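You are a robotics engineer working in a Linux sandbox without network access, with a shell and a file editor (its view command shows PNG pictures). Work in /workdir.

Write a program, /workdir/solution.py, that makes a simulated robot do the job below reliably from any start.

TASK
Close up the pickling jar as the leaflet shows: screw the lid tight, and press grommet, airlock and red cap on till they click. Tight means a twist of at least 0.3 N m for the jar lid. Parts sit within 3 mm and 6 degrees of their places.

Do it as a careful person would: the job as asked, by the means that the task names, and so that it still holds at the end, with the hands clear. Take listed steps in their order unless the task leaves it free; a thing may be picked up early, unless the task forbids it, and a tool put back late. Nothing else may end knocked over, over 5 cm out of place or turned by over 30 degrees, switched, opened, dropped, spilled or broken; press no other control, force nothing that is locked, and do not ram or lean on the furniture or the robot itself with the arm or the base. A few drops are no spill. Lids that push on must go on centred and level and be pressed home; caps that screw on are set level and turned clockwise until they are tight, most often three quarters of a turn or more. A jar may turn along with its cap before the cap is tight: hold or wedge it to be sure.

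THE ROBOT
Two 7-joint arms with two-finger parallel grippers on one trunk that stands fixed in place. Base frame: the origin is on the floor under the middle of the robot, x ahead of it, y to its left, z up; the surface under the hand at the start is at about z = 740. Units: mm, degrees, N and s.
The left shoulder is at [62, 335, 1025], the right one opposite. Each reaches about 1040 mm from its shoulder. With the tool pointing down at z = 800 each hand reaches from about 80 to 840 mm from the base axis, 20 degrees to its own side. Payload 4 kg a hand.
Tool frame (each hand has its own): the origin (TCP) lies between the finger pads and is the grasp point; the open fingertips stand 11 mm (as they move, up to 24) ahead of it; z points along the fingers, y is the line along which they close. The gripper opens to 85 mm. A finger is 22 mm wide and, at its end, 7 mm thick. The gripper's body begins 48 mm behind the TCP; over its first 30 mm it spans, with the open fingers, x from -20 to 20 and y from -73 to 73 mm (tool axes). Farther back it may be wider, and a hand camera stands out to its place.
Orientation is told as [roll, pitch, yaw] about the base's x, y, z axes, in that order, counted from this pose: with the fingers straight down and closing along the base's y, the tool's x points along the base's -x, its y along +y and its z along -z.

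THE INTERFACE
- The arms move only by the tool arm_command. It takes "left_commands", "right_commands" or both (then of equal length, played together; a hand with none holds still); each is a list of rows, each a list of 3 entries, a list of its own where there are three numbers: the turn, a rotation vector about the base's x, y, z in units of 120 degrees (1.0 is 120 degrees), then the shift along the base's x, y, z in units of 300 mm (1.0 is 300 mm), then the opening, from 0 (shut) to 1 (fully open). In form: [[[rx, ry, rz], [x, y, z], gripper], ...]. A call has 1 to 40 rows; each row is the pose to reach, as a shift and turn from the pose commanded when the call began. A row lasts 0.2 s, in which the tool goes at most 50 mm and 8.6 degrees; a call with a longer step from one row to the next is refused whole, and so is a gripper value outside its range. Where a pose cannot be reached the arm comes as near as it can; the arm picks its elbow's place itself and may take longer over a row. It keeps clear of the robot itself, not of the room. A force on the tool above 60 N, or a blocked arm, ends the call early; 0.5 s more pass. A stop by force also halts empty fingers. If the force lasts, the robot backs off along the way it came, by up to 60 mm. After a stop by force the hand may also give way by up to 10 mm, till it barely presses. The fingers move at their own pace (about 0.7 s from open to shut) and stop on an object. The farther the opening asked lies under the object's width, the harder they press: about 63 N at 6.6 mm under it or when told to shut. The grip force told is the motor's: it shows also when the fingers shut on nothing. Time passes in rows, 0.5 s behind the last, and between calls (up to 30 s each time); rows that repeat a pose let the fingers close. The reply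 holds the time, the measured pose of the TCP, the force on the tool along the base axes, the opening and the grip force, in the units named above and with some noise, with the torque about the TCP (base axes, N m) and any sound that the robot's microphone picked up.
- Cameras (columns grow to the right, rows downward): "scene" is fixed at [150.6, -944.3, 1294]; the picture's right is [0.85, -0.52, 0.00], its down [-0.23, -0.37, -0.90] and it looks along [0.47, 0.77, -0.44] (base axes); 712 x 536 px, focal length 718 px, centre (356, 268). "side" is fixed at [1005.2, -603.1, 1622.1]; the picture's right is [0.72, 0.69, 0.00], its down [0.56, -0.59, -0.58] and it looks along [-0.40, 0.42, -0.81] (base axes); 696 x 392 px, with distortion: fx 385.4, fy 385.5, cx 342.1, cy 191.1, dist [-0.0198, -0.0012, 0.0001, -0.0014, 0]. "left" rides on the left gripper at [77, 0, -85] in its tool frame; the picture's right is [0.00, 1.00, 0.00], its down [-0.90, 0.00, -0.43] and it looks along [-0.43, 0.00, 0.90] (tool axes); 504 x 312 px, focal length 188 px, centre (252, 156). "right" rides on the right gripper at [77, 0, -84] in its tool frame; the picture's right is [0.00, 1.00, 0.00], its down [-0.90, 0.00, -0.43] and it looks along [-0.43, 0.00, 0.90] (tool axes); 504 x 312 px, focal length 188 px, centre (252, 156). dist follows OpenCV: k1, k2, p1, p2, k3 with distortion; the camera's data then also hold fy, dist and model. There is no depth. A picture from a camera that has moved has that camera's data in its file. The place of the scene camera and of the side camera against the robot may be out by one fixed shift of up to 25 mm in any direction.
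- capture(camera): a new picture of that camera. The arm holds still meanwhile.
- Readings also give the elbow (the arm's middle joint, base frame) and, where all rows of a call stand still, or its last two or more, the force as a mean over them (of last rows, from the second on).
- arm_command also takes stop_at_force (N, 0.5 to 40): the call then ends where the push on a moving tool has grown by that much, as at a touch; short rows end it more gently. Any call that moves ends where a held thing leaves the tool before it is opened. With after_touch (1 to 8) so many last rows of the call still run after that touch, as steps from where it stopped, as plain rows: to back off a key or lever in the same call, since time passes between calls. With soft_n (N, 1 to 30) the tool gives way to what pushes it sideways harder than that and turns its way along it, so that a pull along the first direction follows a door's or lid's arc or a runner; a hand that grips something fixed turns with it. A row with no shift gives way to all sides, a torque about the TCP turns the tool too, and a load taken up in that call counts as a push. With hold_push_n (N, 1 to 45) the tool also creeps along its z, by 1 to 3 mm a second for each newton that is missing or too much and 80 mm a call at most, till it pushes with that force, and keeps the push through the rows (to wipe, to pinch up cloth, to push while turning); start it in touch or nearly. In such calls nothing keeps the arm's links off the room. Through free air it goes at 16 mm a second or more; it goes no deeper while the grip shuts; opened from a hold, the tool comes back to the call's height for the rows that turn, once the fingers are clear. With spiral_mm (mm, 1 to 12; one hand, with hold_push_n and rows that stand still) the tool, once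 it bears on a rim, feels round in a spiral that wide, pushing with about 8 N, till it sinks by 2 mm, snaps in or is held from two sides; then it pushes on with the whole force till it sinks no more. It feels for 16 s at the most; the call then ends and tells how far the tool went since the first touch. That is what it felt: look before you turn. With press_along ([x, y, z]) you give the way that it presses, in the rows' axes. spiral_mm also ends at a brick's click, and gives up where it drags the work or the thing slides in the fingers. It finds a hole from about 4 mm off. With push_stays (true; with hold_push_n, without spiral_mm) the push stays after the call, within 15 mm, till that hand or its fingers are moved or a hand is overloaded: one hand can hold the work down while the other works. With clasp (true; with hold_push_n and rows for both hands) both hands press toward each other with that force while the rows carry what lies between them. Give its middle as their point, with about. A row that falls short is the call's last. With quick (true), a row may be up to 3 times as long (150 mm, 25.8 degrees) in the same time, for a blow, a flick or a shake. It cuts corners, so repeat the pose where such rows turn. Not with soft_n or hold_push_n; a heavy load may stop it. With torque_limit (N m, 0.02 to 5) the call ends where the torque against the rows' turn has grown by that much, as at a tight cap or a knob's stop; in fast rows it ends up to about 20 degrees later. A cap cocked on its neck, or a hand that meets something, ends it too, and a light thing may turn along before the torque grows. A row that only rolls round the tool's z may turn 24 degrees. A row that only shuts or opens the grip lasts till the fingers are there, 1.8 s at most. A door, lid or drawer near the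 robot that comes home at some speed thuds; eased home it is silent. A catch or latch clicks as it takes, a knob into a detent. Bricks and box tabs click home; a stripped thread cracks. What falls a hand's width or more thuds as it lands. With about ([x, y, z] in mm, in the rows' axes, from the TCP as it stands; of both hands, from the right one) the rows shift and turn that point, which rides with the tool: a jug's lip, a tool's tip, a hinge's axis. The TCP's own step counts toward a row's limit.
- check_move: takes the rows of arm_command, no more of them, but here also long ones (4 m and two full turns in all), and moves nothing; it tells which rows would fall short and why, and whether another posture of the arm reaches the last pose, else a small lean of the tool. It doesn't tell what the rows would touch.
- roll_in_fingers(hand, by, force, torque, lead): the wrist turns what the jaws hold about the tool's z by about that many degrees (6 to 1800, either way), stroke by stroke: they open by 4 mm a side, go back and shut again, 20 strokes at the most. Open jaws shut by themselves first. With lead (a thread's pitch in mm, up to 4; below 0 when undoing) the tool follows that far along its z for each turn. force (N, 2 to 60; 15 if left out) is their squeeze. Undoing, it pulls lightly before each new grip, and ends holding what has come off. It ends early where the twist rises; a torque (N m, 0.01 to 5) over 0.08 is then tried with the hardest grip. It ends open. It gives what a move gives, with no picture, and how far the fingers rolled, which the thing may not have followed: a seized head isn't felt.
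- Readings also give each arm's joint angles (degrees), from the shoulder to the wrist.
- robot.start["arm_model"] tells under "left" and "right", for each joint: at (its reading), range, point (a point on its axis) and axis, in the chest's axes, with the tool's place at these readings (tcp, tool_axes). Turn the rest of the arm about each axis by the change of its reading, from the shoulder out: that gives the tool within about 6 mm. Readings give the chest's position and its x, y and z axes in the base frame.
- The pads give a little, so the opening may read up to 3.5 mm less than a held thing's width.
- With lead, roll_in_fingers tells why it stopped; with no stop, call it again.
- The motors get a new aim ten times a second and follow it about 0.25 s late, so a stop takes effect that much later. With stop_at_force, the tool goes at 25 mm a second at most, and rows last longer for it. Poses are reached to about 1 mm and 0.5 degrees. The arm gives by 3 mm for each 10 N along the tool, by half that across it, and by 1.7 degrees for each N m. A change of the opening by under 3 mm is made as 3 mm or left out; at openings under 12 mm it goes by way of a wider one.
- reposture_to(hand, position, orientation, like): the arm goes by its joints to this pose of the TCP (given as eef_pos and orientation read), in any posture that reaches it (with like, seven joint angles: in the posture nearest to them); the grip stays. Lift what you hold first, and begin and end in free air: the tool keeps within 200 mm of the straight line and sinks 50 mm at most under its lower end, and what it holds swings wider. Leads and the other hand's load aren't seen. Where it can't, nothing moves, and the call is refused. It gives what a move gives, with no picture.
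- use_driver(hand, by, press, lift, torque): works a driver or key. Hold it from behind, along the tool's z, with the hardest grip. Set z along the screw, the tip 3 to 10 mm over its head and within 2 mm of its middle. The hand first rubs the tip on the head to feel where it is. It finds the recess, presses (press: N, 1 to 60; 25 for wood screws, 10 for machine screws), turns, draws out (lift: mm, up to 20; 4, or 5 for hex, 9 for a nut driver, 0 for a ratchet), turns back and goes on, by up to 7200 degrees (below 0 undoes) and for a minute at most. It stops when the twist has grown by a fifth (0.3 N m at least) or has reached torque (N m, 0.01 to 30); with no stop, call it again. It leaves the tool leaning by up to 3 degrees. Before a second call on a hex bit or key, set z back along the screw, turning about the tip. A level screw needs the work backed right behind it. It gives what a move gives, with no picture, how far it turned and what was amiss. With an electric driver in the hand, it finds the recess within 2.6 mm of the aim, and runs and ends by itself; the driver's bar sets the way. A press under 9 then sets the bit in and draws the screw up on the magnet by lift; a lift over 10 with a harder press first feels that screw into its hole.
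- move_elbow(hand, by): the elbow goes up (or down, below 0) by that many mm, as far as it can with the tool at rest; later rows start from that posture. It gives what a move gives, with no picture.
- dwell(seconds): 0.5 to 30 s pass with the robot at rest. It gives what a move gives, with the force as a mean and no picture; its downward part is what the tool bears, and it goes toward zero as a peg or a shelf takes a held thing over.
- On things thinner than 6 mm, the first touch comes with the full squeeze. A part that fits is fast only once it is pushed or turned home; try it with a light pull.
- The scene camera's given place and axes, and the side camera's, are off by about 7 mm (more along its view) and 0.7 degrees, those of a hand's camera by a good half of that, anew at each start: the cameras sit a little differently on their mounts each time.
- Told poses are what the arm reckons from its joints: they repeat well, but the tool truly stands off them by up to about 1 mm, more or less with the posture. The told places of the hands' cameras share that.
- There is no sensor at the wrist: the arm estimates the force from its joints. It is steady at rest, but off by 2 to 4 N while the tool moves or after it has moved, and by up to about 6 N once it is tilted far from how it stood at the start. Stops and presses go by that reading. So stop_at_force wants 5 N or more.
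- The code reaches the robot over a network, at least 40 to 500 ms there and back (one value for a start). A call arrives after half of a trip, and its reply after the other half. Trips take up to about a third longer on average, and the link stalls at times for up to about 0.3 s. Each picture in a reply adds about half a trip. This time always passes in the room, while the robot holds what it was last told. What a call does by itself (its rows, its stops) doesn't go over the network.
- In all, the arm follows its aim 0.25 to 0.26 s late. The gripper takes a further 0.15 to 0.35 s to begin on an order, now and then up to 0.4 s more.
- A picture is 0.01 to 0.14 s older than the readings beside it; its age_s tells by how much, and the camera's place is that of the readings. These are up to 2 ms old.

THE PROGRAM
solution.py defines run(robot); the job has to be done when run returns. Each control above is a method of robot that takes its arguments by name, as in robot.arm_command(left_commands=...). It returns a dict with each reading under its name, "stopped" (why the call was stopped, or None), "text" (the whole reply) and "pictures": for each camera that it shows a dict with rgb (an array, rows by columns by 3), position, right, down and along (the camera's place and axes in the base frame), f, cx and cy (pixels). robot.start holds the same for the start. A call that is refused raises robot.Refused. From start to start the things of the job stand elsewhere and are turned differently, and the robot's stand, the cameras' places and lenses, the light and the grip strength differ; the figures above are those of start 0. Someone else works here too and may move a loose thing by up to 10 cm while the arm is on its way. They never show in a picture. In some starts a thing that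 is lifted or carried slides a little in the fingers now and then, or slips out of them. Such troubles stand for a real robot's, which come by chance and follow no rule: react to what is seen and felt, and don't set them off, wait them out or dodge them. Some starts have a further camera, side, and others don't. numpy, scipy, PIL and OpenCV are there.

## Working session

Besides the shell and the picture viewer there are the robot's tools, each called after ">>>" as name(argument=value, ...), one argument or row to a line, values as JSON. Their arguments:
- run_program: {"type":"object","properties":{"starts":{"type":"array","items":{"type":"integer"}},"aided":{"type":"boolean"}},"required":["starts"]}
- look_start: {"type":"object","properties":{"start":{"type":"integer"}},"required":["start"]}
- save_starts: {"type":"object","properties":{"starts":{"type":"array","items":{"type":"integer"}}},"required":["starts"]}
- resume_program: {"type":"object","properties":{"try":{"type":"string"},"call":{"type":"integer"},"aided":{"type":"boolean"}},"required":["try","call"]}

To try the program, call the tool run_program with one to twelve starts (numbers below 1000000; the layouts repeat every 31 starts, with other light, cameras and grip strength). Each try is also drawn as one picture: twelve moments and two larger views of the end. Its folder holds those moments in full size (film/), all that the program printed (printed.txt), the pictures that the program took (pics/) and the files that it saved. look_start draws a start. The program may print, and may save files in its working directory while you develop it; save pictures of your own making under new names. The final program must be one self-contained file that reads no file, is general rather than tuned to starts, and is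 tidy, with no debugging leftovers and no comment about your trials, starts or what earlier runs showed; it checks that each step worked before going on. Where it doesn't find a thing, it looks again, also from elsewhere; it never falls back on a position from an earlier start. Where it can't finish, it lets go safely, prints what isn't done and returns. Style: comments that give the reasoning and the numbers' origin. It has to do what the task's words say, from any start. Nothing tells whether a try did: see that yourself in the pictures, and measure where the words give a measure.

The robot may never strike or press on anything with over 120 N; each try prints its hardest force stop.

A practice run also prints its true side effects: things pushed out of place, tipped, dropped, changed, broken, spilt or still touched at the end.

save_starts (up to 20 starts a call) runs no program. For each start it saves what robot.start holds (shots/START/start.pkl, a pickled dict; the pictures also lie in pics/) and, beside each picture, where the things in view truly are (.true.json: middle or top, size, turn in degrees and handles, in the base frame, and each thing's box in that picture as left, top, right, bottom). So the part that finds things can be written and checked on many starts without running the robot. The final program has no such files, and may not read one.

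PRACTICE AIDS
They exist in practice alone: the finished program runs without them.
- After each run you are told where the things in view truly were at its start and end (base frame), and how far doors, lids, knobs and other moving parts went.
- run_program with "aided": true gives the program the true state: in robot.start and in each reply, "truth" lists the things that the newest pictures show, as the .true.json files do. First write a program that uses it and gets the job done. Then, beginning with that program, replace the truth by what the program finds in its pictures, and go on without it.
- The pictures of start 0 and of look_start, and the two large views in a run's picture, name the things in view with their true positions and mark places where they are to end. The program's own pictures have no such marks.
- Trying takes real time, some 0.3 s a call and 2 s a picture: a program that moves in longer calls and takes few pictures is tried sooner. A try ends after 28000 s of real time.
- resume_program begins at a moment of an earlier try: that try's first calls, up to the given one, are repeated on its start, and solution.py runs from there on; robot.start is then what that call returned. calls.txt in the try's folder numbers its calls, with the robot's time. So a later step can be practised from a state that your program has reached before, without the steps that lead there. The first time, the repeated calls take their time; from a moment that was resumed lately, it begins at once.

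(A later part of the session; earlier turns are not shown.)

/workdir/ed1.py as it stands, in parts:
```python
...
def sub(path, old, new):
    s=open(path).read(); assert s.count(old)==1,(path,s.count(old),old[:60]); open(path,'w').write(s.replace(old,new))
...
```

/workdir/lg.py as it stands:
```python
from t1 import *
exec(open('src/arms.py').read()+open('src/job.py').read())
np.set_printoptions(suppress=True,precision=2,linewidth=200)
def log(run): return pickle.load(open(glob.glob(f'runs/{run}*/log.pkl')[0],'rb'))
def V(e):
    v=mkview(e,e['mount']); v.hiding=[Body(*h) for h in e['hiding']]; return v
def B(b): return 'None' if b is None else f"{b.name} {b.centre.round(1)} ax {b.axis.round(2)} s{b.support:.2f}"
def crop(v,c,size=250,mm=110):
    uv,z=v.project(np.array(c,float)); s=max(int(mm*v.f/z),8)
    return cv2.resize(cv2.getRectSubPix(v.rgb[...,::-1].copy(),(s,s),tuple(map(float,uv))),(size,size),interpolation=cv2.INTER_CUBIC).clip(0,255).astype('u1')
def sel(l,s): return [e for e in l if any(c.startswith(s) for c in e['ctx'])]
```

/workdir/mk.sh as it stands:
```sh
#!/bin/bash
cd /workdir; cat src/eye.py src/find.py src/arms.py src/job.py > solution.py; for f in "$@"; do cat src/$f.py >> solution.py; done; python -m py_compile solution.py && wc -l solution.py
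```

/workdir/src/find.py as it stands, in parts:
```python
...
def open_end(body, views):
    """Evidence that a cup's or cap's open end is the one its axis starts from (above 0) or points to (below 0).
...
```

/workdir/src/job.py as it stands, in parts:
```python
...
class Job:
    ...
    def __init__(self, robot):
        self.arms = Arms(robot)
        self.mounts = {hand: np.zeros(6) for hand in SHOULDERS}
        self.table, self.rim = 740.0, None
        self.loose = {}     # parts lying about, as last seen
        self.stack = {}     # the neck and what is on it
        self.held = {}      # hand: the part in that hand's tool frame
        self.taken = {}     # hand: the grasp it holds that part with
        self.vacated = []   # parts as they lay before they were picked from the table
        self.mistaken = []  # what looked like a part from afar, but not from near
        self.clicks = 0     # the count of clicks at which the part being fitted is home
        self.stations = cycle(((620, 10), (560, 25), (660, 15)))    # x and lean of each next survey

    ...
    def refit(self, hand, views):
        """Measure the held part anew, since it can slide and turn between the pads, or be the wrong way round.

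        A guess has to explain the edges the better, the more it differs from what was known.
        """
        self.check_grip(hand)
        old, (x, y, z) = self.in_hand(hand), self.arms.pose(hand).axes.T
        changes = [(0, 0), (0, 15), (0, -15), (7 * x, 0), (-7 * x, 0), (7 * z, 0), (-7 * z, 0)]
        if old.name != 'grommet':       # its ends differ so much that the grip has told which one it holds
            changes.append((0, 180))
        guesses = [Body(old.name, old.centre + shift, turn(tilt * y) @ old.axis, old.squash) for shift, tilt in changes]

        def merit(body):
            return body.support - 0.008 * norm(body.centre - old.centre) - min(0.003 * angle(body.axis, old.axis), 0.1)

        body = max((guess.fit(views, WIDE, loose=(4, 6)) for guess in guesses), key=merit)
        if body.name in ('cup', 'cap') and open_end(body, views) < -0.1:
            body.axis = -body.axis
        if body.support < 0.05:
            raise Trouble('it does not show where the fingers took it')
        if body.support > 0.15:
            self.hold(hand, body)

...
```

```bash
cd /workdir; cat src/find.py
```

```text
# ------------------------------------------------------------------ finding things

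# How a thing at rest shows from above: the radii of its hole, of its patch of colour and of the clear ring
# round that, and how high over the table that patch lies (all mm).
PATCHES = {'weight': (0, 20, 29, 13), 'gasket': (22, 28, 34, 9), 'lid': (10, 28, 40, 20), 'grommet': (0, 7, 16, 13),
           'airlock': (0, 13, 36, 20), 'cup': (0, 8, 22, 18), 'cap': (0, 15, 24, 10), 'pickles': (0, 34, 70, 56)}
# Flat parts have nearly the same outline either way up, so they count as upright till the edges say otherwise.
UPRIGHT_ODDS = {'weight': 0.15, 'gasket': 0.02, 'lid': 0.03}


def spots(colour, views, floor, area, patch):
    """Places where such a patch of a colour shows in the two best views, and how clearly (0 to 1), best first."""
    hole, inner, outer, height = patch
    x, y = np.meshgrid(np.arange(*area[0], 2.0), np.arange(*area[1], 2.0))
    points = np.dstack([x, y, np.full_like(x, floor + height)])
    half = outer // 2 + 3
    radius = 2 * np.hypot(*np.mgrid[-half:half + 1, -half:half + 1])
    kernels = [np.float32(k / k.sum()) for k in
               ((radius >= hole) & (radius <= inner), (radius < hole - 8) | (radius >= outer) & (radius <= outer + 6))]
    scores = []
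    for view in views:
        uv, depth = view.project(points)
        seen = np.float32(view.shows(uv, depth))
        like = view.sample(view.likeness(colour), uv) * seen
        share = [cv2.filter2D(seen, -1, k) for k in kernels]
        within, without = (cv2.filter2D(like, -1, k) / np.maximum(s, 0.1) for k, s in zip(kernels, share))
        scores.append((within - without) * (share[0] > 0.6) * np.minimum(share[1] / 0.8, 1))
    score = np.sort(scores, axis=0)[-2:].mean(0)
    peaks = np.argwhere((score == ndimage.maximum_filter(score, inner + 6)) & (score > 0.12))
    return sorted(((points[at], float(score[at])) for at in map(tuple, peaks)), key=lambda peak: -peak[1])


def slide(body, views):
    """Shift a guess to where its outline best parts the body's colour from the rest; returns that contrast."""
    shifts = np.mgrid[-12:13:3, -12:13:3, -4:5:8].reshape(3, -1).T
    contrast = 0.0
    for view in views:
        points, normals = body.outline(view.place, 4)
        normals /= np.linalg.norm(normals, axis=1)[:, None]
        for side in (1, -1):
            uv, depth = view.project(points - 3 * side * normals + shifts[:, None])
            contrast += side * (view.sample(view.likeness(body.name), uv) * view.shows(uv, depth)).mean(1)
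    body.centre = body.centre + shifts[np.argmax(contrast)]
    return contrast.max()


def likeliest(guesses, views, doubt):
    """The fit that best explains the edges, for all the doubt about its pose, tried either way round."""
    def merit(body):
        return body.support + UPRIGHT_ODDS.get(body.name, 0.015) * (body.axis[2] > 0.9) - doubt(body)

    best = max((body.fit(views, (7, 7, 5, 4, 3, 2.5)) for body in guesses), key=merit)
    return max((body.fit(views, (5, 4, 3, 2.5, 2.5)) for body in (best, best.reversed())), key=merit)


def resting(name, spot, views, floor):
    """The part at a spot on the table or on an 8 mm board: on either end, or on its side if it is slim."""
    low, high, radius = SHAPES[name][0][0]
    standing = [Body(name, [*spot[:2], floor + 4 + half_height(name)], sign * UP) for sign in (1, -1)]
    for body in standing:
        slide(body, views)
    # The grommet's head is wider than its stem, so it lies at a slope of one in four.
    axes = [toward(azimuth) + 0.25 * (name == 'grommet') * UP for azimuth in range(0, 360, 20)]
    lying = [Body(name, [*spot[:2], floor + 4 + radius] - (low + high) / 3 * axis, axis)
             for axis in axes[:{'grommet': 18, 'airlock': 18, 'cup': 9}.get(name, 0)]]
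    return likeliest(standing + sorted(lying, key=lambda body: -slide(body, views))[:3], views,
                     lambda body: np.clip(0.02 * (abs(body.heights()[0] - floor - 4.5) - 7.5), 0, 0.2))


def leaning_at(name, spot, views):
    """The part at a spot in space, at whatever tilt: one that has fallen may lean on the jar or the peg."""
    axes = [UP, -UP] + [turn(azimuth * UP) @ turn([0, tilt, 0]) @ UP
                        for tilt, azimuth in product(range(30, 180, 30), range(0, 360, 30))]
    guesses = sorted((Body(name, spot, axis) for axis in axes), key=lambda body: -slide(body, views))
    return likeliest(guesses[:4], views, lambda body: 0)


def open_end(body, views):
    """Evidence that a cup's or cap's open end is the one its axis starts from (above 0) or points to (below 0).

    A closed end is evenly lit. Within an open one the shadow is darker than the rim by 0.4 or more, in logarithms.
    """
    _, high, radius = body.solids[0]
    evidence = 0.0
    for view, sign in product(views, (1, -1)):
        face = body.centre + sign * high * body.axis
        facing = sign * unit(view.place - face) @ body.axis
        rings = np.multiply.outer([0.45 * radius, 0.6 * radius, 0.75 * radius, radius - 1.3], circle(body.axis, 24))
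        uv, depth = view.project(face + rings)
        if facing > 0.3 and view.shows(uv, depth).mean() > 0.9:
            *within, rim = view.sample(view.tone, uv)[..., 2]
            evidence += sign * facing * np.clip(0.4 - (np.median(rim) - np.percentile(within, 15)), -0.2, 0.2)
    return evidence


def find(name, views, floor, area, clearance):
    """The part as it lies in an area, or None. It cannot be where the clearance says that something else is.

    Fingers, glints and blur take about half of a true outline, so a support under 0.3 counts as chance. Under 0.42
    the part may lie otherwise than flat, and is also sought at every height up to the jar's.
    """
    def fits(peaks, fit):
        tried = []
        for spot, score in sorted(peaks, key=lambda peak: -peak[1]):
            if len(tried) < 8 and clearance(spot) > 0 and all(norm(spot - old) > 25 for old in tried):
                tried.append(spot)
                body = fit(spot)
                in_view = max(view.shows(*view.project(body.skin())).mean() for view in views)
                if body.support > 0.3 and in_view > 0.6 and clearance(body.skin()).min() > -10:
                    yield score * (body.support + 0.5) * in_view, body

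    peaks = [peak for peak in spots(name, views, floor, area, PATCHES[name]) if peak[1] > 0.3]
    found = fits(peaks, lambda spot: resting(name, spot, views, floor))
    _, body = max(found, key=lambda pair: pair[0], default=(0, None))
    if len(views) > 1 and (not body or body.support < 0.42):
        radius, needed = int(SHAPES[name][0][0][2]), max(body.support + 0.08 if body else 0, 0.42)
        peaks = [peak for height in range(15, 120, 12)
                 for peak in spots(name, views, floor, area, (0, radius, radius + 14, height))]
        for _, fallen in fits(peaks, lambda spot: leaning_at(name, spot, views)):
            if fallen.support > needed:
                body, needed = fallen, fallen.support
    if body and name in ('cup', 'cap') and open_end(body, views) < 0:
        body.axis = -body.axis
    return body
```

```bash
cd /workdir; cat > z9.py <<'EOF'
from ed1 import *
p='src/job.py'
sub(p,"""        self.clicks = 0     # the count""","""        self.unsure = {'cup', 'cap'}    # hollow parts whose open end is checked again in the hand
        self.clicks = 0     # the count""")
sub(p,"""        if body.name in ('cup', 'cap') and open_end(body, views) < -0.1:
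            body.axis = -body.axis
        if body.support < 0.05:""","""        if body.name in self.unsure and open_end(body, views) < -0.1:
            body.axis = -body.axis
            self.unsure.discard('cap')      # the hand's shadow can pass for its hollow: the next look on the table decides
        if body.support < 0.05:""")
EOF
python z9.py; awk 'length>120' src/job.py; grep -n "unsure" -B3 -A3 src/job.py; cat src/arms.py
```

```text
            self.unsure.discard('cap')      # the hand's shadow can pass for its hollow: the next look on the table decides
67-        self.taken = {}     # hand: the grasp it holds that part with
68-        self.vacated = []   # parts as they lay before they were picked from the table
69-        self.mistaken = []  # what looked like a part from afar, but not from near
70:        self.unsure = {'cup', 'cap'}    # hollow parts whose open end is checked again in the hand
71-        self.clicks = 0     # the count of clicks at which the part being fitted is home
72-        self.stations = cycle(((620, 10), (560, 25), (660, 15)))    # x and lean of each next survey
73-
--
541-            return body.support - 0.008 * norm(body.centre - old.centre) - min(0.003 * angle(body.axis, old.axis), 0.1)
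542-
543-        body = max((guess.fit(views, WIDE, loose=(4, 6)) for guess in guesses), key=merit)
544:        if body.name in self.unsure and open_end(body, views) < -0.1:
545-            body.axis = -body.axis
546:            self.unsure.discard('cap')      # the hand's shadow can pass for its hollow: the next look on the table decides
547-        if body.support < 0.05:
548-            raise Trouble('it does not show where the fingers took it')
549-        if body.support > 0.15:


# ------------------------------------------------------------------ the arms

SHOULDERS = {'left': np.array([62.0, 335.0, 1025.0]), 'right': np.array([62.0, -335.0, 1025.0])}
OTHER = {'left': 'right', 'right': 'left'}
WRIST_TO_TCP = 309.5    # both from the arm model; a straight arm spans 735 from shoulder to wrist,
REACH = 718.0           # and the last 17 mm are left out because the elbow gets too fast there
FOLDED = 290.0          # the elbow is at its end at 243
UPPER_ARM, FOREARM = 420.8, 314.3
DOWN_AXES = np.diag([-1.0, 1.0, -1.0])      # the tool's axes at the orientation [0, 0, 0]

Pose = namedtuple('Pose', 'place axes')


class Trouble(Exception):
    """A step did not go as planned; the text says what was seen or felt."""


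def leaning(lean, azimuth):
    """Tool axes with the fingers tipped from straight down toward an azimuth and the camera on top."""
    return turn(azimuth * UP) @ turn([0, -lean, 0]) @ np.diag([1.0, -1.0, -1.0])


def moved(pose, shift):
    return Pose(pose.place + shift, pose.axes)


def backed(pose, distance):
    return moved(pose, -distance * pose.axes[:, 2])


def stretch(hand, pose):
    """The distance from shoulder to wrist."""
    return norm(pose.place - WRIST_TO_TCP * pose.axes[:, 2] - SHOULDERS[hand])


def within_reach(hand, pose):
    """The pose, shifted level toward or away from the shoulder as far as the arm needs."""
    arm = pose.place - WRIST_TO_TCP * pose.axes[:, 2] - SHOULDERS[hand]
    flat = arm * [1, 1, 0]
    nearest, farthest = (np.sqrt(max(span ** 2 - arm[2] ** 2, 0)) for span in (FOLDED, REACH))
    return moved(pose, unit(flat) * (np.clip(norm(flat), nearest, farthest) - norm(flat)))


def home(hand):
    """Where an idle hand waits: off the table's front edge, on its own side."""
    return Pose(np.array([390, 1.3 * SHOULDERS[hand][1], 980]), leaning(15, 0))


def allowed(hand, pose):
    """Whether the arm spans to a pose and is 200 mm from the idle hand there: either's camera stands out by 100."""
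    own, idle = (np.linspace(end.place, backed(end, WRIST_TO_TCP).place, 7) for end in (pose, home(OTHER[hand])))
    return FOLDED < stretch(hand, pose) < REACH and np.linalg.norm(own[:, None] - idle, axis=-1).min() > 200


def wrist_bend(hand, pose):
    """Joint 6 with the elbow up. Near zero the wrist is singular, and the arm can come out of it twisted."""
    arm = pose.place - WRIST_TO_TCP * pose.axes[:, 2] - SHOULDERS[hand]
    at_wrist = np.arccos(np.clip((FOREARM ** 2 + arm @ arm - UPPER_ARM ** 2) / (2 * FOREARM * norm(arm)), -1, 1))
    sideways = unit(np.cross(UP, arm))
    forearm = turn(np.degrees(at_wrist) * sideways) @ arm
    return angle(forearm, pose.axes[:, 2]) * np.sign(np.cross(forearm, pose.axes[:, 2]) @ sideways)


def lean_and_twist(hand, pose):
    """The tool's lean (a rotation vector), and its twist from 'camera away from the shoulder'.

    Joint 7 ends at 175 degrees either side of that, so no move may twist through 180.
    """
    lean = unit(np.cross(-UP, pose.axes[:, 2])) * angle(-UP, pose.axes[:, 2])
    twist = heading(turn(-lean) @ pose.axes[:, 0]) - heading(pose.place - SHOULDERS[hand])
    return lean, (twist + 180) % 360 - 180


def line(hand, start, goal, step=40.0):
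    """Rows from one pose to another, each under the interface's 50 mm and 8.6 degrees."""
    ends = []
    for pose in (start, goal):
        lean, twist = lean_and_twist(hand, pose)
        ends.append(np.r_[pose.place, lean, twist + heading(pose.place - SHOULDERS[hand])])
    way = ends[1] - ends[0]
    count = int(max(norm(way[:3]) / step, (norm(way[3:6]) + abs(way[6])) / 8)) + 1
    return [Pose(row[:3], turn(row[3:6]) @ leaning(0, row[6])) for row in np.linspace(*ends, count + 1)[1:]]


class Arms:
    """The robot's calls in terms of poses. Rows start from the measured pose, so errors do not add up."""

    def __init__(self, robot):
        self.robot, self.reading = robot, robot.start
        self.asked = {hand: FULL_OPENING for hand in SHOULDERS}
        self.clicks = 0

    def call(self, control, **arguments):
        """Make a call and count the fits that are home: one snaps in, and pops if it comes out."""
        try:
            reply = getattr(self.robot, control)(**arguments)
        except self.robot.Refused as refusal:
            raise Trouble(f'the robot refused a call ({refusal})') from None
        heard = str(reply.get('heard'))
        self.clicks += heard.count('snap') - heard.count('pop')
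        return reply

    def move(self, control, **arguments):
        """Make a call that moves; returns why it ended early, or None."""
        self.reading = self.call(control, **arguments)
        return self.reading['stopped'] or next((key for key in self.reading if 'out of reach' in key), None)

    def read(self, hand, what):
        return np.array(self.reading[f'{hand}_{what}'], float)

    def pose(self, hand):
        axes = Rotation.from_euler('xyz', self.read(hand, 'orientation'), degrees=True).as_matrix() @ DOWN_AXES
        return Pose(self.read(hand, 'eef_pos'), axes)

    def width(self, hand):
        return float(np.clip(self.read(hand, 'grip_width'), 0, FULL_OPENING))

    def rows(self, hand, poses, start):
        """The poses as the interface wants them: from the start, in units of 120 degrees and 300 mm."""
        opening = min(self.asked[hand] / FULL_OPENING, 1.0)
        return {f'{hand}_commands': [[(turn_between(start.axes, pose.axes) / 120).tolist(),
                                      ((pose.place - start.place) / 300).tolist(), opening] for pose in poses]}

    def follow(self, hand, poses, **limits):
        """Play the poses; returns why that ended early, or None. A call turns less than half a turn."""
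        start, poses = self.pose(hand), list(poses)
        while poses:
            count = next((i for i, pose in enumerate(poses)
                          if i == 40 or norm(turn_between(start.axes, pose.axes)) > 155), len(poses))
            ended = self.move('arm_command', **self.rows(hand, poses[:count], start), **limits)
            if ended and (limits or 'left the tool' not in ended):
                return ended
            if ended:
                # That stop also comes when a part only shifts between the pads. The grip is checked on arrival.
                start = self.pose(hand)
                away = [norm(pose.place - start.place) / 5 + norm(turn_between(start.axes, pose.axes))
                        for pose in poses[:count]]
                poses = poses[np.argmin(away) + 1:]
                poses = poses and line(hand, start, poses[0]) + poses[1:]
            else:
                start, poses = poses[count - 1], poses[count:]
        return None

    def go(self, hand, poses):
        """A move through free air, with a last still row so that a picture may follow."""
        ended = self.follow(hand, poses + poses[-1:])
        if ended:
            raise Trouble(f'a move of the {hand} hand ended early ({ended})')

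    def straight(self, hand, goal, step=20.0):
        self.go(hand, line(hand, self.pose(hand), goal, step))

    def feel(self, hand, goal, step):
        """Move till the tool touches something or arrives; returns the distance that is left.

        The force estimate drifts by up to 4 N in a move, so a stop at 6 N counts only if one at 9 N confirms it.
        """
        for force in (6, 9):
            ended = self.follow(hand, line(hand, self.pose(hand), goal, step), stop_at_force=force)
            if not ended:
                return 0.0
            if 'as much as was asked' not in ended:
                break
        return norm(goal.place - self.pose(hand).place)

    def nudge(self, hand, shift=np.zeros(3), twist=np.zeros(3)):
        """Change the commanded pose a little, keeping whatever load the arm bears, and rest there."""
        here, count = self.pose(hand), int(max(norm(shift) / 20, norm(twist) / 8)) + 1
        return self.follow(hand, [Pose(here.place + share * shift, turn(share * twist) @ here.axes)
                                  for share in (*np.arange(1, count + 1) / count, 1, 1)])

    def grip(self, hand, opening):
        if abs(opening - self.asked[hand]) > 0.5:
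            self.asked[hand] = opening
            self.follow(hand, [self.pose(hand)])

    def untwist(self, hand, place):
        """Go by the joints to a place, fingers down, in the posture with the elbow up and joint 7 mid-range."""
        self.move('reposture_to', hand=hand, position=list(map(float, place)), orientation=[0, 0, 180],
                  like=[0, 25, 0, 80, 0, 75, 0])

    def twisted(self, hand):
        """Whether joint 3 or 5 has wandered so far from zero that the wrist is about to turn over."""
        return np.abs(self.read(hand, 'joint angles')[[2, 4]]).max() > 60

    def can_follow(self, hand, poses):
        poses = poses[::-(len(poses) // 40 + 1)][::-1]
        reply = self.call('check_move', **self.rows(hand, poses, self.pose(hand)))
        return not any('would fall short' in key for key in reply)


# ------------------------------------------------------------------ keeping clear

# What is fixed on the bench, as boxes (x, y and z ranges) from the foot of the jar, whose holder is screwed down.
FURNITURE = np.array([
    [(-58, 58), (-58, 58), (-50, 26)],          # the holder
    [(-41, 41), (-41, 41), (-50, 95)],          # the jar below its neck
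    [(150, 400), (5, 440), (-50, 80)],          # the jar's leaflet, which leans away
    [(180, 400), (5, 440), (80, 268)],
    [(150, 400), (-900, -88), (-50, 268)],      # the leaflets to its right, from the nearer one's first strut on
    [(155, 400), (-88, 5), (200, 268)],         # that one's top, which overhangs
    [(-36, 16), (-800, -475), (-50, 92)],       # the water filter's cartridges
    [(-155, -90), (-800, -515), (-50, 118)],    # its spout and fittings
    [(-137, -73), (-800, -500), (-50, 9)]], float)


@lru_cache(maxsize=None)
def hand_points(width):
    """Points 25 mm apart or less all over the hand, and the room each wants: more, the farther from the tips."""
    points = []
    for (first, second, third, fourth), other_side in hand_pieces(width):
        sizes = (norm(other_side[0] - first), norm(second - first), norm(fourth - first))
        for a, b, c in product(*(np.linspace(0, 1, int(size / 25) + 2) for size in sizes)):
            if {a, b, c} & {0, 1}:
                points.append((1 - c) * (first + b * (second - first)) + c * (fourth + b * (third - fourth))
                              + a * (other_side[0] - first))
    points = np.array(points)
    return points, np.clip(1.5 + 0.12 * (tip_ahead(width) - points[:, 2]), 1.5, 10)


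def placed(points, poses):
    return np.array([pose.place + points @ pose.axes.T for pose in poses])
```

```bash
cd /workdir; cat > z9.py <<'EOF'
from ed1 import *
p='src/job.py'
sub(p,"""            self.unsure.discard('cap')      # the hand's shadow can pass for its hollow: the next look on the table decides
""","""            if body.name == 'cap':      # the hand's shadow can pass for its hollow: the next look on the table decides
                self.unsure.remove('cap')
""")
EOF
python z9.py; ./mk.sh; awk 'length>120' solution.py; python -m pyflakes solution.py 2>&1 | head; cat src/eye.py
```

```text
1676 solution.py
python3.13: No module named pyflakes
"""Close up the pickling jar in the leaflet's order: weight, gasket, lid, grommet, airlock, float cup, red cap.

Everything is found with the two hand cameras, by laying the outlines of stacked cylinders on the edges in their
pictures. One hand brings a part over the jar while the other watches from the side. The lid counts as done when
the twist is felt, a push fit when its click is heard. Units are mm, degrees and N, in the base frame.
"""
from collections import namedtuple
from contextlib import suppress
from functools import lru_cache
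from itertools import cycle, product

import cv2
import numpy as np
from scipy import ndimage
from scipy.spatial.transform import Rotation


# ------------------------------------------------------------------ geometry

UP = np.array([0.0, 0.0, 1.0])


def norm(v):
    return float(np.linalg.norm(v))


def unit(v):
    return np.asarray(v, float) / max(norm(v), 1e-9)


def turn(vector):
    return Rotation.from_rotvec(np.asarray(vector, float), degrees=True).as_matrix()


def turn_between(first, second):
    return Rotation.from_matrix(second @ first.T).as_rotvec(degrees=True)


def angle(a, b):
    return float(np.degrees(np.arccos(np.clip(unit(a) @ unit(b), -1, 1))))


def heading(v):
    return float(np.degrees(np.arctan2(v[1], v[0])))


def toward(azimuth):
    return turn(azimuth * UP)[:, 0]


def across(axis):
    """Two directions at right angles to an axis and to each other."""
    first = unit(np.cross(axis, [1, 0, 0] if abs(axis[0]) < 0.8 else [0, 1, 0]))
    return first, np.cross(axis, first)


def circle(axis, count):
    phi = np.linspace(0, 2 * np.pi, count, endpoint=False)
    return np.c_[np.cos(phi), np.sin(phi)] @ np.array(across(axis))


def outside(excess):
    """Distance from a box, negative within, given by how much a point exceeds it along each axis."""
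    return np.linalg.norm(np.maximum(excess, 0), axis=-1) + np.minimum(excess.max(-1), 0)


# ------------------------------------------------------------------ the hand and its camera

FULL_OPENING = 85.0
# The camera on paper, in the tool frame; the rows are the picture's right, its down, and the line of sight.
CAMERA_PLACE = np.array([77.0, 0.0, -84.6])
CAMERA_AXES = np.array([[0, 1, 0], [-0.9026, 0, -0.4305], [-0.4305, 0, 0.9026]])


def tip_ahead(width):
    """The fingers swing on 57 mm links, so their tips stand from 11 mm (open) to 24 mm (shut) ahead of the TCP."""
    return -32.85 + np.sqrt(57.15 ** 2 - (width / 2 - 5.9) ** 2)


def hand_pieces(width):
    """The hand as convex blocks in its tool frame, each a ring of four corners at either side in x.

    Pads and palm are as the interface gives them; links, wrist and camera are boxed in from the pictures.
    """
    y, z = width / 2, tip_ahead(width)
    finger = [(-11, 11, [(y, z), (y + 7.5, z), (y + 7.5, z - 38), (y, z - 38)]),
              (-8, 8, [(y + 6, z - 2), (y + 14, z - 14), (y + 20, z - 42), (y + 4, z - 42)]),
              (-20, 20, [(y + 1, z - 42), (y + 13, z - 35), (26, -84), (6, -76)]),
              (-14, 14, [(y + 10, z - 38), (y + 31, z - 48), (y / 2 + 52, -92), (25, -92)])]
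    boxes = [(-12, 12, 20, -48, -75), (-30, 30, 34, -72, -100), (-38, 38, 38, -100, -150), (-46, 46, 46, -150, -340),
             (40, 100, 23, -72, -125), (40, 78, 46, -150, -190), (-60, -30, 20, -85, -140)]
    blocks = finger + [(a, b, [(-u, v) for u, v in ring]) for a, b, ring in finger]
    blocks += [(a, b, [(-half, front), (half, front), (half, rear), (-half, rear)])
               for a, b, half, front, rear in boxes]
    return np.array([[[(x, *corner) for corner in ring] for x in (a, b)] for a, b, ring in blocks], float)


# ------------------------------------------------------------------ pictures

# A pixel's tone is its red against blue, magenta against green, and brightness, as logarithms and less those of
# the table's wood in the same picture, which takes out exposure and colour cast.
TONE = np.array([[0.5, 0, -0.5], [0.5, -1, 0.5], [1 / 3, 1 / 3, 1 / 3]], np.float32)
# Mean and spread of each thing's tone, as measured on it in the hand cameras' pictures.
COLOURS = {
    'wood': ((0.0, 0.0, 0.0), (0.10, 0.035, 0.35)),
    'other': ((-0.2, 0.0, 0.0), (0.5, 0.35, 1.0)),
    'pickles': ((-0.12, -0.13, -0.35), (0.10, 0.06, 0.35)),
    'neck': ((-0.29, -0.10, 0.05), (0.09, 0.045, 0.35)),
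    'weight': ((-0.40, -0.15, 0.15), (0.07, 0.05, 0.3)),
    'gasket': ((0.42, 0.15, -0.2), (0.14, 0.09, 0.3)),
    'lid': ((-0.29, 0.04, 0.55), (0.055, 0.035, 0.25)),
    'grommet': ((-0.3, 0.06, -1.3), (0.10, 0.06, 0.45)),
    'airlock': ((-0.36, 0.02, 0.35), (0.12, 0.035, 0.35)),
    'cup': ((0.62, -0.65, -0.1), (0.25, 0.22, 0.35)),
    'cap': ((0.35, 0.62, -0.35), (0.22, 0.2, 0.4)),
}


def density(tone, colour, clipped):
    """How likely a tone is on a thing: Student's law, whose long tails allow for glints and shadows.

    The light is warm, so red is the channel that clips. There it may truly be up to 40 % higher.
    """
    mean, spread = np.float32(COLOURS[colour])
    off, redder = (tone - mean) / spread, TONE[:, 0] / spread
    off[clipped] += np.outer(np.clip(-off[clipped] @ redder / (redder @ redder), 0, np.log(1.4)), redder)
    return (1 + (off ** 2).sum(-1) / 8) ** -5.5 / np.prod(spread)


class View:
    """A hand camera's picture, with the camera's pose and with what stands in its way."""

    def __init__(self, picture, hands, mount=np.zeros(6), table=740.0):
        """hands: place, axes and opening of the hand that carries the camera, then of the other."""
        self.rgb = picture['rgb'].astype(np.float32)
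        self.f, self.centre = picture['f'], np.array([picture['cx'], picture['cy']]) - 0.5
        self.hands, self.tool = hands, hands[0][:2]
        self.mount(mount)
        # The middle of the table top is mostly bare, so its median tone is the wood's.
        x, y = np.meshgrid(np.arange(520, 810, 6.0), np.arange(-600, 320, 6.0))
        uv, depth = self.project(np.c_[x.ravel(), y.ravel(), np.full(x.size, table)])
        seen = self.shows(uv, depth)
        tone = np.log(self.rgb + 10) @ TONE.T
        wood = self.sample(tone, uv[seen]) if seen.sum() > 30 else tone.reshape(-1, 3)
        self.tone = tone - np.median(wood, axis=0)
        self.maps, self.hiding = {}, []

    def mount(self, mount):
        """Place the camera with this shift and twist on its mount, and mask both hands in the picture."""
        place, axes = self.tool
        self.place = place + axes @ (CAMERA_PLACE + mount[:3])
        self.axes = CAMERA_AXES @ (axes @ turn(mount[3:])).T
        self.masked = np.zeros(self.rgb.shape[:2], np.uint8)
        for place, axes, width in self.hands:
            for piece in hand_pieces(width):
                uv, depth = self.project(place + piece.reshape(-1, 3) @ axes.T)
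                if depth.min() > 8:
                    cv2.fillConvexPoly(self.masked, cv2.convexHull(np.round(uv).astype(np.int32)), 1)
        self.masked = cv2.dilate(self.masked, np.ones((3, 3), np.uint8))

    def project(self, points):
        local = (points - self.place) @ self.axes.T
        depth = local[..., 2]
        return local[..., :2] * (self.f / np.maximum(depth, 1.0))[..., None] + self.centre, depth

    def shows(self, uv, depth):
        rows, columns = self.masked.shape
        inside = (depth > 20) & np.all((uv > 1) & (uv < [columns - 2, rows - 2]), axis=-1)
        u, v = np.moveaxis(np.where(inside[..., None], np.round(uv), 0).astype(int), -1, 0)
        return inside & (self.masked[v, u] == 0)

    @staticmethod
    def sample(image, uv):
        grid = (uv if uv.ndim == 3 else uv[:, None]).astype(np.float32)
        values = cv2.remap(image, grid, None, cv2.INTER_LINEAR, borderMode=cv2.BORDER_REPLICATE)
        return values if uv.ndim == 3 else values[:, 0]

    def likeness(self, colour):
        """For each pixel, the chance that it shows this thing rather than what usually surrounds it."""
        if colour not in self.maps:
            odds = {'other': 1, 'wood': 2, **({'pickles': 1} if colour == 'neck' else {}), colour: 1}
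            chances = {name: odds[name] * density(self.tone, name, self.rgb[..., 0] > 250) for name in odds}
            self.maps[colour] = np.float32(chances[colour] / sum(chances.values()))
        return self.maps[colour]


def seek_edges(view, inside, uv, normal, reach):
    """For each outline point, the offset of the likeliest edge along its normal (px), and its merit (0 to 1).

    A good edge is steep, with the thing's colour 2 px inside it and not 2 px outside. Shadows and wood grain
    change brightness alone, so that counts for less than hue.
    """
    steps = np.arange(-reach - 3, reach + 3.1, 0.5)
    probes = uv[:, None] + steps[None, :, None] * normal[:, None]
    colour = view.sample(view.rgb, probes) @ TONE.T * np.float32([1, 1, 0.6])
    slope = 2 * np.linalg.norm(ndimage.gaussian_filter1d(colour, 1.3, axis=1, order=1), axis=2)
    like = ndimage.uniform_filter1d(view.sample(inside, probes), 4, axis=1)
    mid = slice(6, -6)
    peak = (slope[:, mid] >= slope[:, 5:-7]) & (slope[:, mid] > slope[:, 7:-5])
    merit = peak * slope[:, mid] / (slope[:, mid] + 3) * like[:, 2:-10] * (1 - 0.8 * like[:, 11:-1])
    best = np.argmax(merit * np.exp(-0.5 * (steps[mid] / (0.8 * reach)) ** 2), axis=1)
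    rows = np.arange(len(uv))
    left, top, right = (slope[rows, best + k] for k in (5, 6, 7))
    vertex = np.clip(0.25 * (left - right) / np.minimum(left - 2 * top + right, -1e-6), -0.25, 0.25)
    return steps[mid][best] + vertex, merit[rows, best]


def settle(rows, offset, merit, spread, back, reach):
    """The least-squares step that lays an outline on its edges, and the offsets that remain.

    Stray edges are heeded less in each round. A spring pulls each unknown back, the softer the wider its spread.
    """
    stiff = 1 / np.square(spread)
    step = np.zeros(len(stiff))
    for scale in reach * np.array([2, 1, 0.5, 0.35]):
        weight = merit / (1 + ((offset - rows @ step) / scale) ** 2) ** 2
        step = np.linalg.solve(rows.T * weight @ rows + np.diag(stiff), rows.T * weight @ offset + stiff * back)
    return step, offset - rows @ step


# Straight edges of one open finger and its links that show against the table: their ends in the tool frame.
FINGER_EDGES = np.array([
    [(7.0, 42.62, 11.0), (-7.0, 42.62, 11.0)],
    [(-10.95, 42.66, 5.0), (-10.95, 42.66, -22.0)],
    [(9.75, 48.3, 9.3), (9.95, 43.9, 8.8)],
    [(10.7, 13.25, -48.55), (10.55, 8.75, -48.5)],
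    [(17.2, 29.1, -49.35), (17.15, 22.65, -56.85)]])


def calibrate(views):
    """Shift and twist of a camera on its mount, from its own open fingers, and the share of edges that agree.

    The mount is off by about 4 mm and 0.4 degrees, while the fits leave only about a millimetre of play.
    """
    share = np.linspace(0, 1, 8)[:, None]
    edges = [(side, first, last) for side in (1, -1) for first, last in FINGER_EDGES * [1, side, 1]]
    points = np.vstack([first + share * (last - first) for _, first, last in edges])
    ways = np.repeat([side * (first - last) for side, first, last in edges], len(share), axis=0)

    def outline(view):
        place, axes = view.tool
        world = place + points @ axes.T
        normals = np.cross(ways @ axes.T, world - view.place)
        flat = normals @ view.axes[:2].T
        size = np.linalg.norm(flat, axis=1)[:, None]
        uv, depth = view.project(world)
        return world, uv, flat / size, normals / size * (view.f / depth)[:, None]

    # First the shift, up to three times the usual, that puts the most wood just outside the fingers.
    grid = np.mgrid[-12:12.1:1.5, -12:12.1:1.5, -12:12.1:1.5].reshape(3, -1).T
    contrast = -(grid ** 2).sum(1) / 50
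    for view in views:
        view.mount(np.zeros(6))
        world, _, normal, _ = outline(view)
        uv, _ = view.project(world - (grid @ view.tool[1].T)[:, None])
        wood = cv2.GaussianBlur(view.likeness('wood'), (0, 0), 1.0)
        contrast += (view.sample(wood, uv + 2 * normal) - view.sample(wood, uv - 2 * normal)).sum(1)
    mount = np.r_[grid[np.argmax(contrast)], 0, 0, 0]
    spread = np.array([3, 3, 3, 0.25, 0.25, 0.25]) / 0.3       # per axis, against an edge's error of 0.3 px
    for reach in (5, 4, 3, 2, 2):
        found = []
        for view in views:
            view.mount(mount)
            world, uv, normal, gain = outline(view)
            offset, merit = seek_edges(view, 0.8 - 0.6 * view.likeness('wood'), uv, normal, reach)
            rows = -np.c_[gain @ view.tool[1], np.radians(np.cross(world - view.place, gain) @ view.tool[1])]
            inside = uv[:, 1] < len(view.rgb) - 5
            found.append((rows[inside], offset[inside], merit[inside]))
        step, left = settle(*map(np.concatenate, zip(*found)), spread, -mount, reach)
        mount += step
    return mount, float(np.mean(np.abs(left) < 0.5))


# ------------------------------------------------------------------ round things

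# Each thing as cylinders (from, to, radius) along its axis from its middle, the widest first, and the mouths of
# its bores (level, radius). The axis points up in the finished jar. Sizes are measured from the outlines.
SHAPES = {
    'neck': ([(-11.5, 11.5, 29.1)], [(11.5, 25.5)]),
    'weight': ([(-8.5, -3, 24.1), (-3, 11, 7.5)], []),
    'gasket': ([(3, 5, 29.1), (-5, 3, 24)], [(5, 21.1), (-5, 21.1)]),
    'lid': ([(-17, 1.4, 33.4), (1.4, 17, 18.3)], [(17, 8.3)]),
    'grommet': ([(1.2, 8.5, 11.3), (-8.5, 1.2, 7.8)], []),
    'airlock': ([(-15.2, 39.5, 16.2), (-39.5, -15.2, 4.2)], []),
    'cup': ([(-16.4, 16.4, 10.3)], []),
    'cap': ([(-5.5, 5, 19.9)], []),
}
# How far an edge is sought (px) in each round of a fit, from a rough guess.
WIDE = (8, 8, 6, 4, 3, 2.5, 2.5)


def half_height(name):
    return max(high for _, high, _ in SHAPES[name][0])


class Body:
    """A thing at a pose. Its support, from 0 to 1, tells how much of its outline the last fit found."""

    def __init__(self, name, centre, axis=UP, squash=np.eye(3), support=0.0):
        self.name, self.centre, self.axis = name, np.array(centre, float), unit(axis)
        self.squash, self.support = squash, support
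        self.solids, self.mouths = SHAPES[name]

    def reversed(self):
        """The other way round, with its widest cylinder where it was."""
        low, high, _ = self.solids[0]
        return Body(self.name, self.centre + (low + high) * self.axis, -self.axis, self.squash)

    def squared(self):
        """Exactly on end or on its side, if within 6 degrees: that is the fit's error, and most parts lie flat."""
        tilt, axis = min(angle(self.axis, UP), angle(self.axis, -UP)), self.axis
        if not 6 < tilt < 84:
            axis = axis * ([0, 0, 1] if tilt < 45 else [1, 1, 0])
        return Body(self.name, self.centre, axis, self.squash, self.support)

    def heights(self):
        """Levels of the lowest and the highest point."""
        rise = self.axis[2]
        levels = [self.centre[2] + z * rise + side * radius * np.sqrt(max(1 - rise ** 2, 0))
                  for *ends, radius in self.solids for z in ends for side in (1, -1)]
        return min(levels), max(levels)

    def distance(self, points):
        """How far each point lies outside the body; negative inside."""
        offset = points - self.centre
        z = offset @ self.axis
        out = np.sqrt(np.maximum((offset ** 2).sum(-1) - z ** 2, 0))
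        return np.min([outside(np.stack([np.abs(z - (low + high) / 2) - (high - low) / 2, out - radius], -1))
                       for low, high, radius in self.solids], axis=0)

    def skin(self):
        """Points on the body's rims."""
        return np.vstack([self.centre + z * self.axis + radius * circle(self.axis, 12)
                          for *ends, radius in self.solids for z in ends])

    def crossed(self, eye, points, solid, margin, front=False):
        """Which rays from the eye through the points meet one of the cylinders (with front: before the point)."""
        low, high, radius = solid
        start, way = eye - self.centre, points - eye
        z, dz = start @ self.axis, way @ self.axis
        dz = np.where(np.abs(dz) < 1e-6, 1e-6, dz)
        ends = np.sort([(low - margin - z) / dz, (high + margin - z) / dz], axis=0)
        if front:
            ends[1] = np.minimum(ends[1], 1.0)
        start, way = start - z * self.axis, way - np.outer(dz, self.axis)
        t = np.clip(-(way @ start) / np.maximum((way ** 2).sum(1), 1e-9), ends[0], ends[1])
        return (ends[0] < ends[1]) & (np.linalg.norm(start + t[:, None] * way, axis=1) < radius + margin)

    def outline(self, eye, spacing):
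        """Points of the outline as seen from the eye, and the outward normals of their lines of sight."""
        height = (eye - self.centre) @ self.axis
        out = eye - self.centre - height * self.axis
        first = unit(out) if norm(out) > 1e-3 else across(self.axis)[0]
        second = np.cross(self.axis, first)
        points, normals = [], []

        def rim(z, radius):
            phi = np.linspace(0, 2 * np.pi, max(12, int(2 * np.pi * radius / spacing)), endpoint=False)
            radial = np.outer(np.cos(phi), first) + np.outer(np.sin(phi), second)
            ring = self.centre + z * self.axis + radius * radial
            return ring, np.cross(np.cross(self.axis, radial), ring - eye), radial

        for i, (low, high, radius) in enumerate(self.solids):
            own = []
            for z, sign in ((high, 1), (low, -1)):
                # A rim belongs to the outline where either its end face or its wall faces the eye, but not both.
                ring, normal, radial = rim(z, radius)
                keep = (radial @ out > radius) != (sign * (height - z) > 0)
                outward = np.sign((normal * (radial + sign * self.axis)).sum(1))[:, None]
                own.append((ring[keep], (normal * outward)[keep]))
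            if norm(out) > 1.05 * radius:
                cos = radius / norm(out)
                z = np.arange(low + 1, high - 0.5, spacing * norm(eye - self.centre) / norm(out))
                for sin in np.sqrt(1 - cos ** 2) * np.array([1, -1]):
                    radial = cos * first + sin * second
                    own.append((self.centre + np.outer(z, self.axis) + radius * radial, np.tile(radial, (len(z), 1))))
            ring, normal = map(np.vstack, zip(*own))
            keep = np.ones(len(ring), bool)
            for other in self.solids[:i] + self.solids[i + 1:]:
                keep &= ~self.crossed(eye, ring, other, 0.3)
            points.append(ring[keep])
            normals.append(normal[keep])
        for z, radius in self.mouths:
            if np.sign(z) * (height - z) > 0.3 * norm(out):
                ring, normal, radial = rim(z, radius)
                points.append(ring)
                normals.append(-normal * np.sign((normal * radial).sum(1))[:, None])
        return np.vstack(points), np.vstack(normals)

    def edges(self, view, reach):
        """Visible outline points 2.5 px apart, the px they move per mm, and their edges' offsets and merits."""
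        swell = np.linalg.inv(self.squash)
        eye = self.centre + swell @ (view.place - self.centre)
        points, normals = self.outline(eye, 2.5 * norm(self.centre - view.place) / view.f)
        points, normals = self.centre + (points - self.centre) @ self.squash, normals @ swell
        uv, depth = view.project(points)
        keep = view.shows(uv, depth)
        for other in view.hiding:
            for solid in other.solids * (other.name != self.name):
                keep &= ~other.crossed(view.place, points, solid, 2.0, front=True)
        points, normals, uv, depth = points[keep], normals[keep], uv[keep], depth[keep]
        if len(points) < 4:
            return None
        flat = normals @ view.axes[:2].T
        size = np.maximum(np.linalg.norm(flat, axis=1), 1e-9)[:, None]
        offset, merit = seek_edges(view, view.likeness(self.name), uv, flat / size, reach)
        return points, normals / size * (view.f / depth)[:, None], offset, merit

    def fit(self, views, reaches, loose=(10.0, 20.0)):
        """Move onto the edges, sought within each reach (px) in turn; loose: the mm and degrees it may be off."""
        centre, axis = self.centre, self.axis
        spread = np.repeat([loose[0], np.radians(loose[1])], [3, 2])
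        self.support = 0.0
        for reach in reaches:
            found = [edges for edges in (self.edges(view, reach) for view in views) if edges]
            if not found:
                return self
            points, gain, offset, merit = map(np.concatenate, zip(*found))
            tips = np.array(across(self.axis))
            rows = np.c_[gain, np.cross(points - self.centre, gain) @ tips.T]
            back = np.r_[centre - self.centre, tips @ np.cross(self.axis, axis)]
            step, left = settle(rows, offset, merit, spread, back, reach)
            self.centre = self.centre + step[:3]
            self.axis = turn(np.degrees(step[3:] @ tips)) @ self.axis
        self.support = float(np.mean(merit * np.exp(-0.5 * (left / 0.7) ** 2)))
        return self
```

```bash
cd /workdir; ls runs | sed 's/.*_start//' | sort -n | uniq | tr '\n' ' '; cat stub.py | head -60
```

```text
0 1 2 33 64 95 124 125 126 127 128 129 130 131 132 133 134 135 136 137 138 139 140 141 142 143 144 145 146 147 148 149 150 151 152 153 154 164 166 173 175 176 178 181 185 186 190 192 193 194 196 198 199 200 201 1024 1026 1028 2031 2032 2034 2037 2039 2040 2042 2043 2044 6662 35651 43616 55256 79778 88060 101826 154074 159443 265695 271958 335149 370416 377660 407259 498904 544608 550546 589073 601934 638965 667412 668545 679495 707547 757783 759713 780479 812085 813965 840457 841141 859818 860999 from lg import *
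class Stub:
    class Refused(Exception): pass
    def __init__(s):
        s.p={h:home(h) for h in OTHER}; s.w={h:85. for h in OTHER}; s.start=s.reply(); s.path=[]
    def reply(s):
        r={'stopped':None}
        for h in OTHER:
            r[h+'_eef_pos']=s.p[h].place; r[h+'_orientation']=Rotation.from_matrix(s.p[h].axes@DOWN_AXES).as_euler('xyz',degrees=True)
            r[h+'_grip_width']=s.w[h]; r[h+'_grip_force']=3; r[h+'_joint angles']=[0]*7
        return r
    def check_move(s,**k): return {}
    def arm_command(s,**k):
        for h in OTHER:
            p0=s.p[h]
            for t,d,o in k.get(h+'_commands',[]):
                n=Pose(p0.place+np.array(d)*300,turn(np.array(t)*120)@p0.axes)
                assert norm(n.place-s.p[h].place)<50 and norm(turn_between(s.p[h].axes,n.axes))<(8.6 if norm(n.place-s.p[h].place)>.1 else 24)
                s.p[h]=n; s.w[h]=o*85 or s.hard; s.path.append((dict(s.p),dict(s.w)))
        return s.reply()
def mk():
    s=Stub(); j=Job(s); j.rim=np.array([700,-150,855.]); j.stack['neck']=Body('neck',j.rim-11.5*UP); j.look=lambda h:None; j.refit=lambda h,v:None
    return s,j
if __name__=='__main__':
  from scipy.spatial import cKDTree
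  for name in PARTS:
    for c in ([600,100,0],[600,-350,0]):
        s,j=mk(); b=Body(name,np.array(c)+(740+half_height(name))*UP,-UP); j.loose[name]=b
        g=j.options(b,True)[0]; s.hard=g.grip.width; j.go_near(g); j.close_on(b,g); s.path=[]; s.hard=PARTS[name].top.width
        j.gripping=lambda h:True
        try: t=j.hand_over(g.hand)
        except Trouble as e: print(name,e); continue
        gap=min(cKDTree(placed(hand_points(round(w['left']))[0],[p['left']])[0]).query(placed(hand_points(round(w['right']))[0],[p['right']])[0])[0].min() for p,w in s.path)
        low=min(placed(hand_points(85)[0],[p[t]])[0][:,2].min() for p,w in s.path); k=j.taken[t]
        print(name,g.hand,g.slant,'taker slant',k.slant,'z',k.pose.axes[:,2],'x',k.pose.axes[:,0],'bend',round(wrist_bend(t,k.pose)),'gap',round(gap,1),'low',round(low),j.held[t].axis)
```

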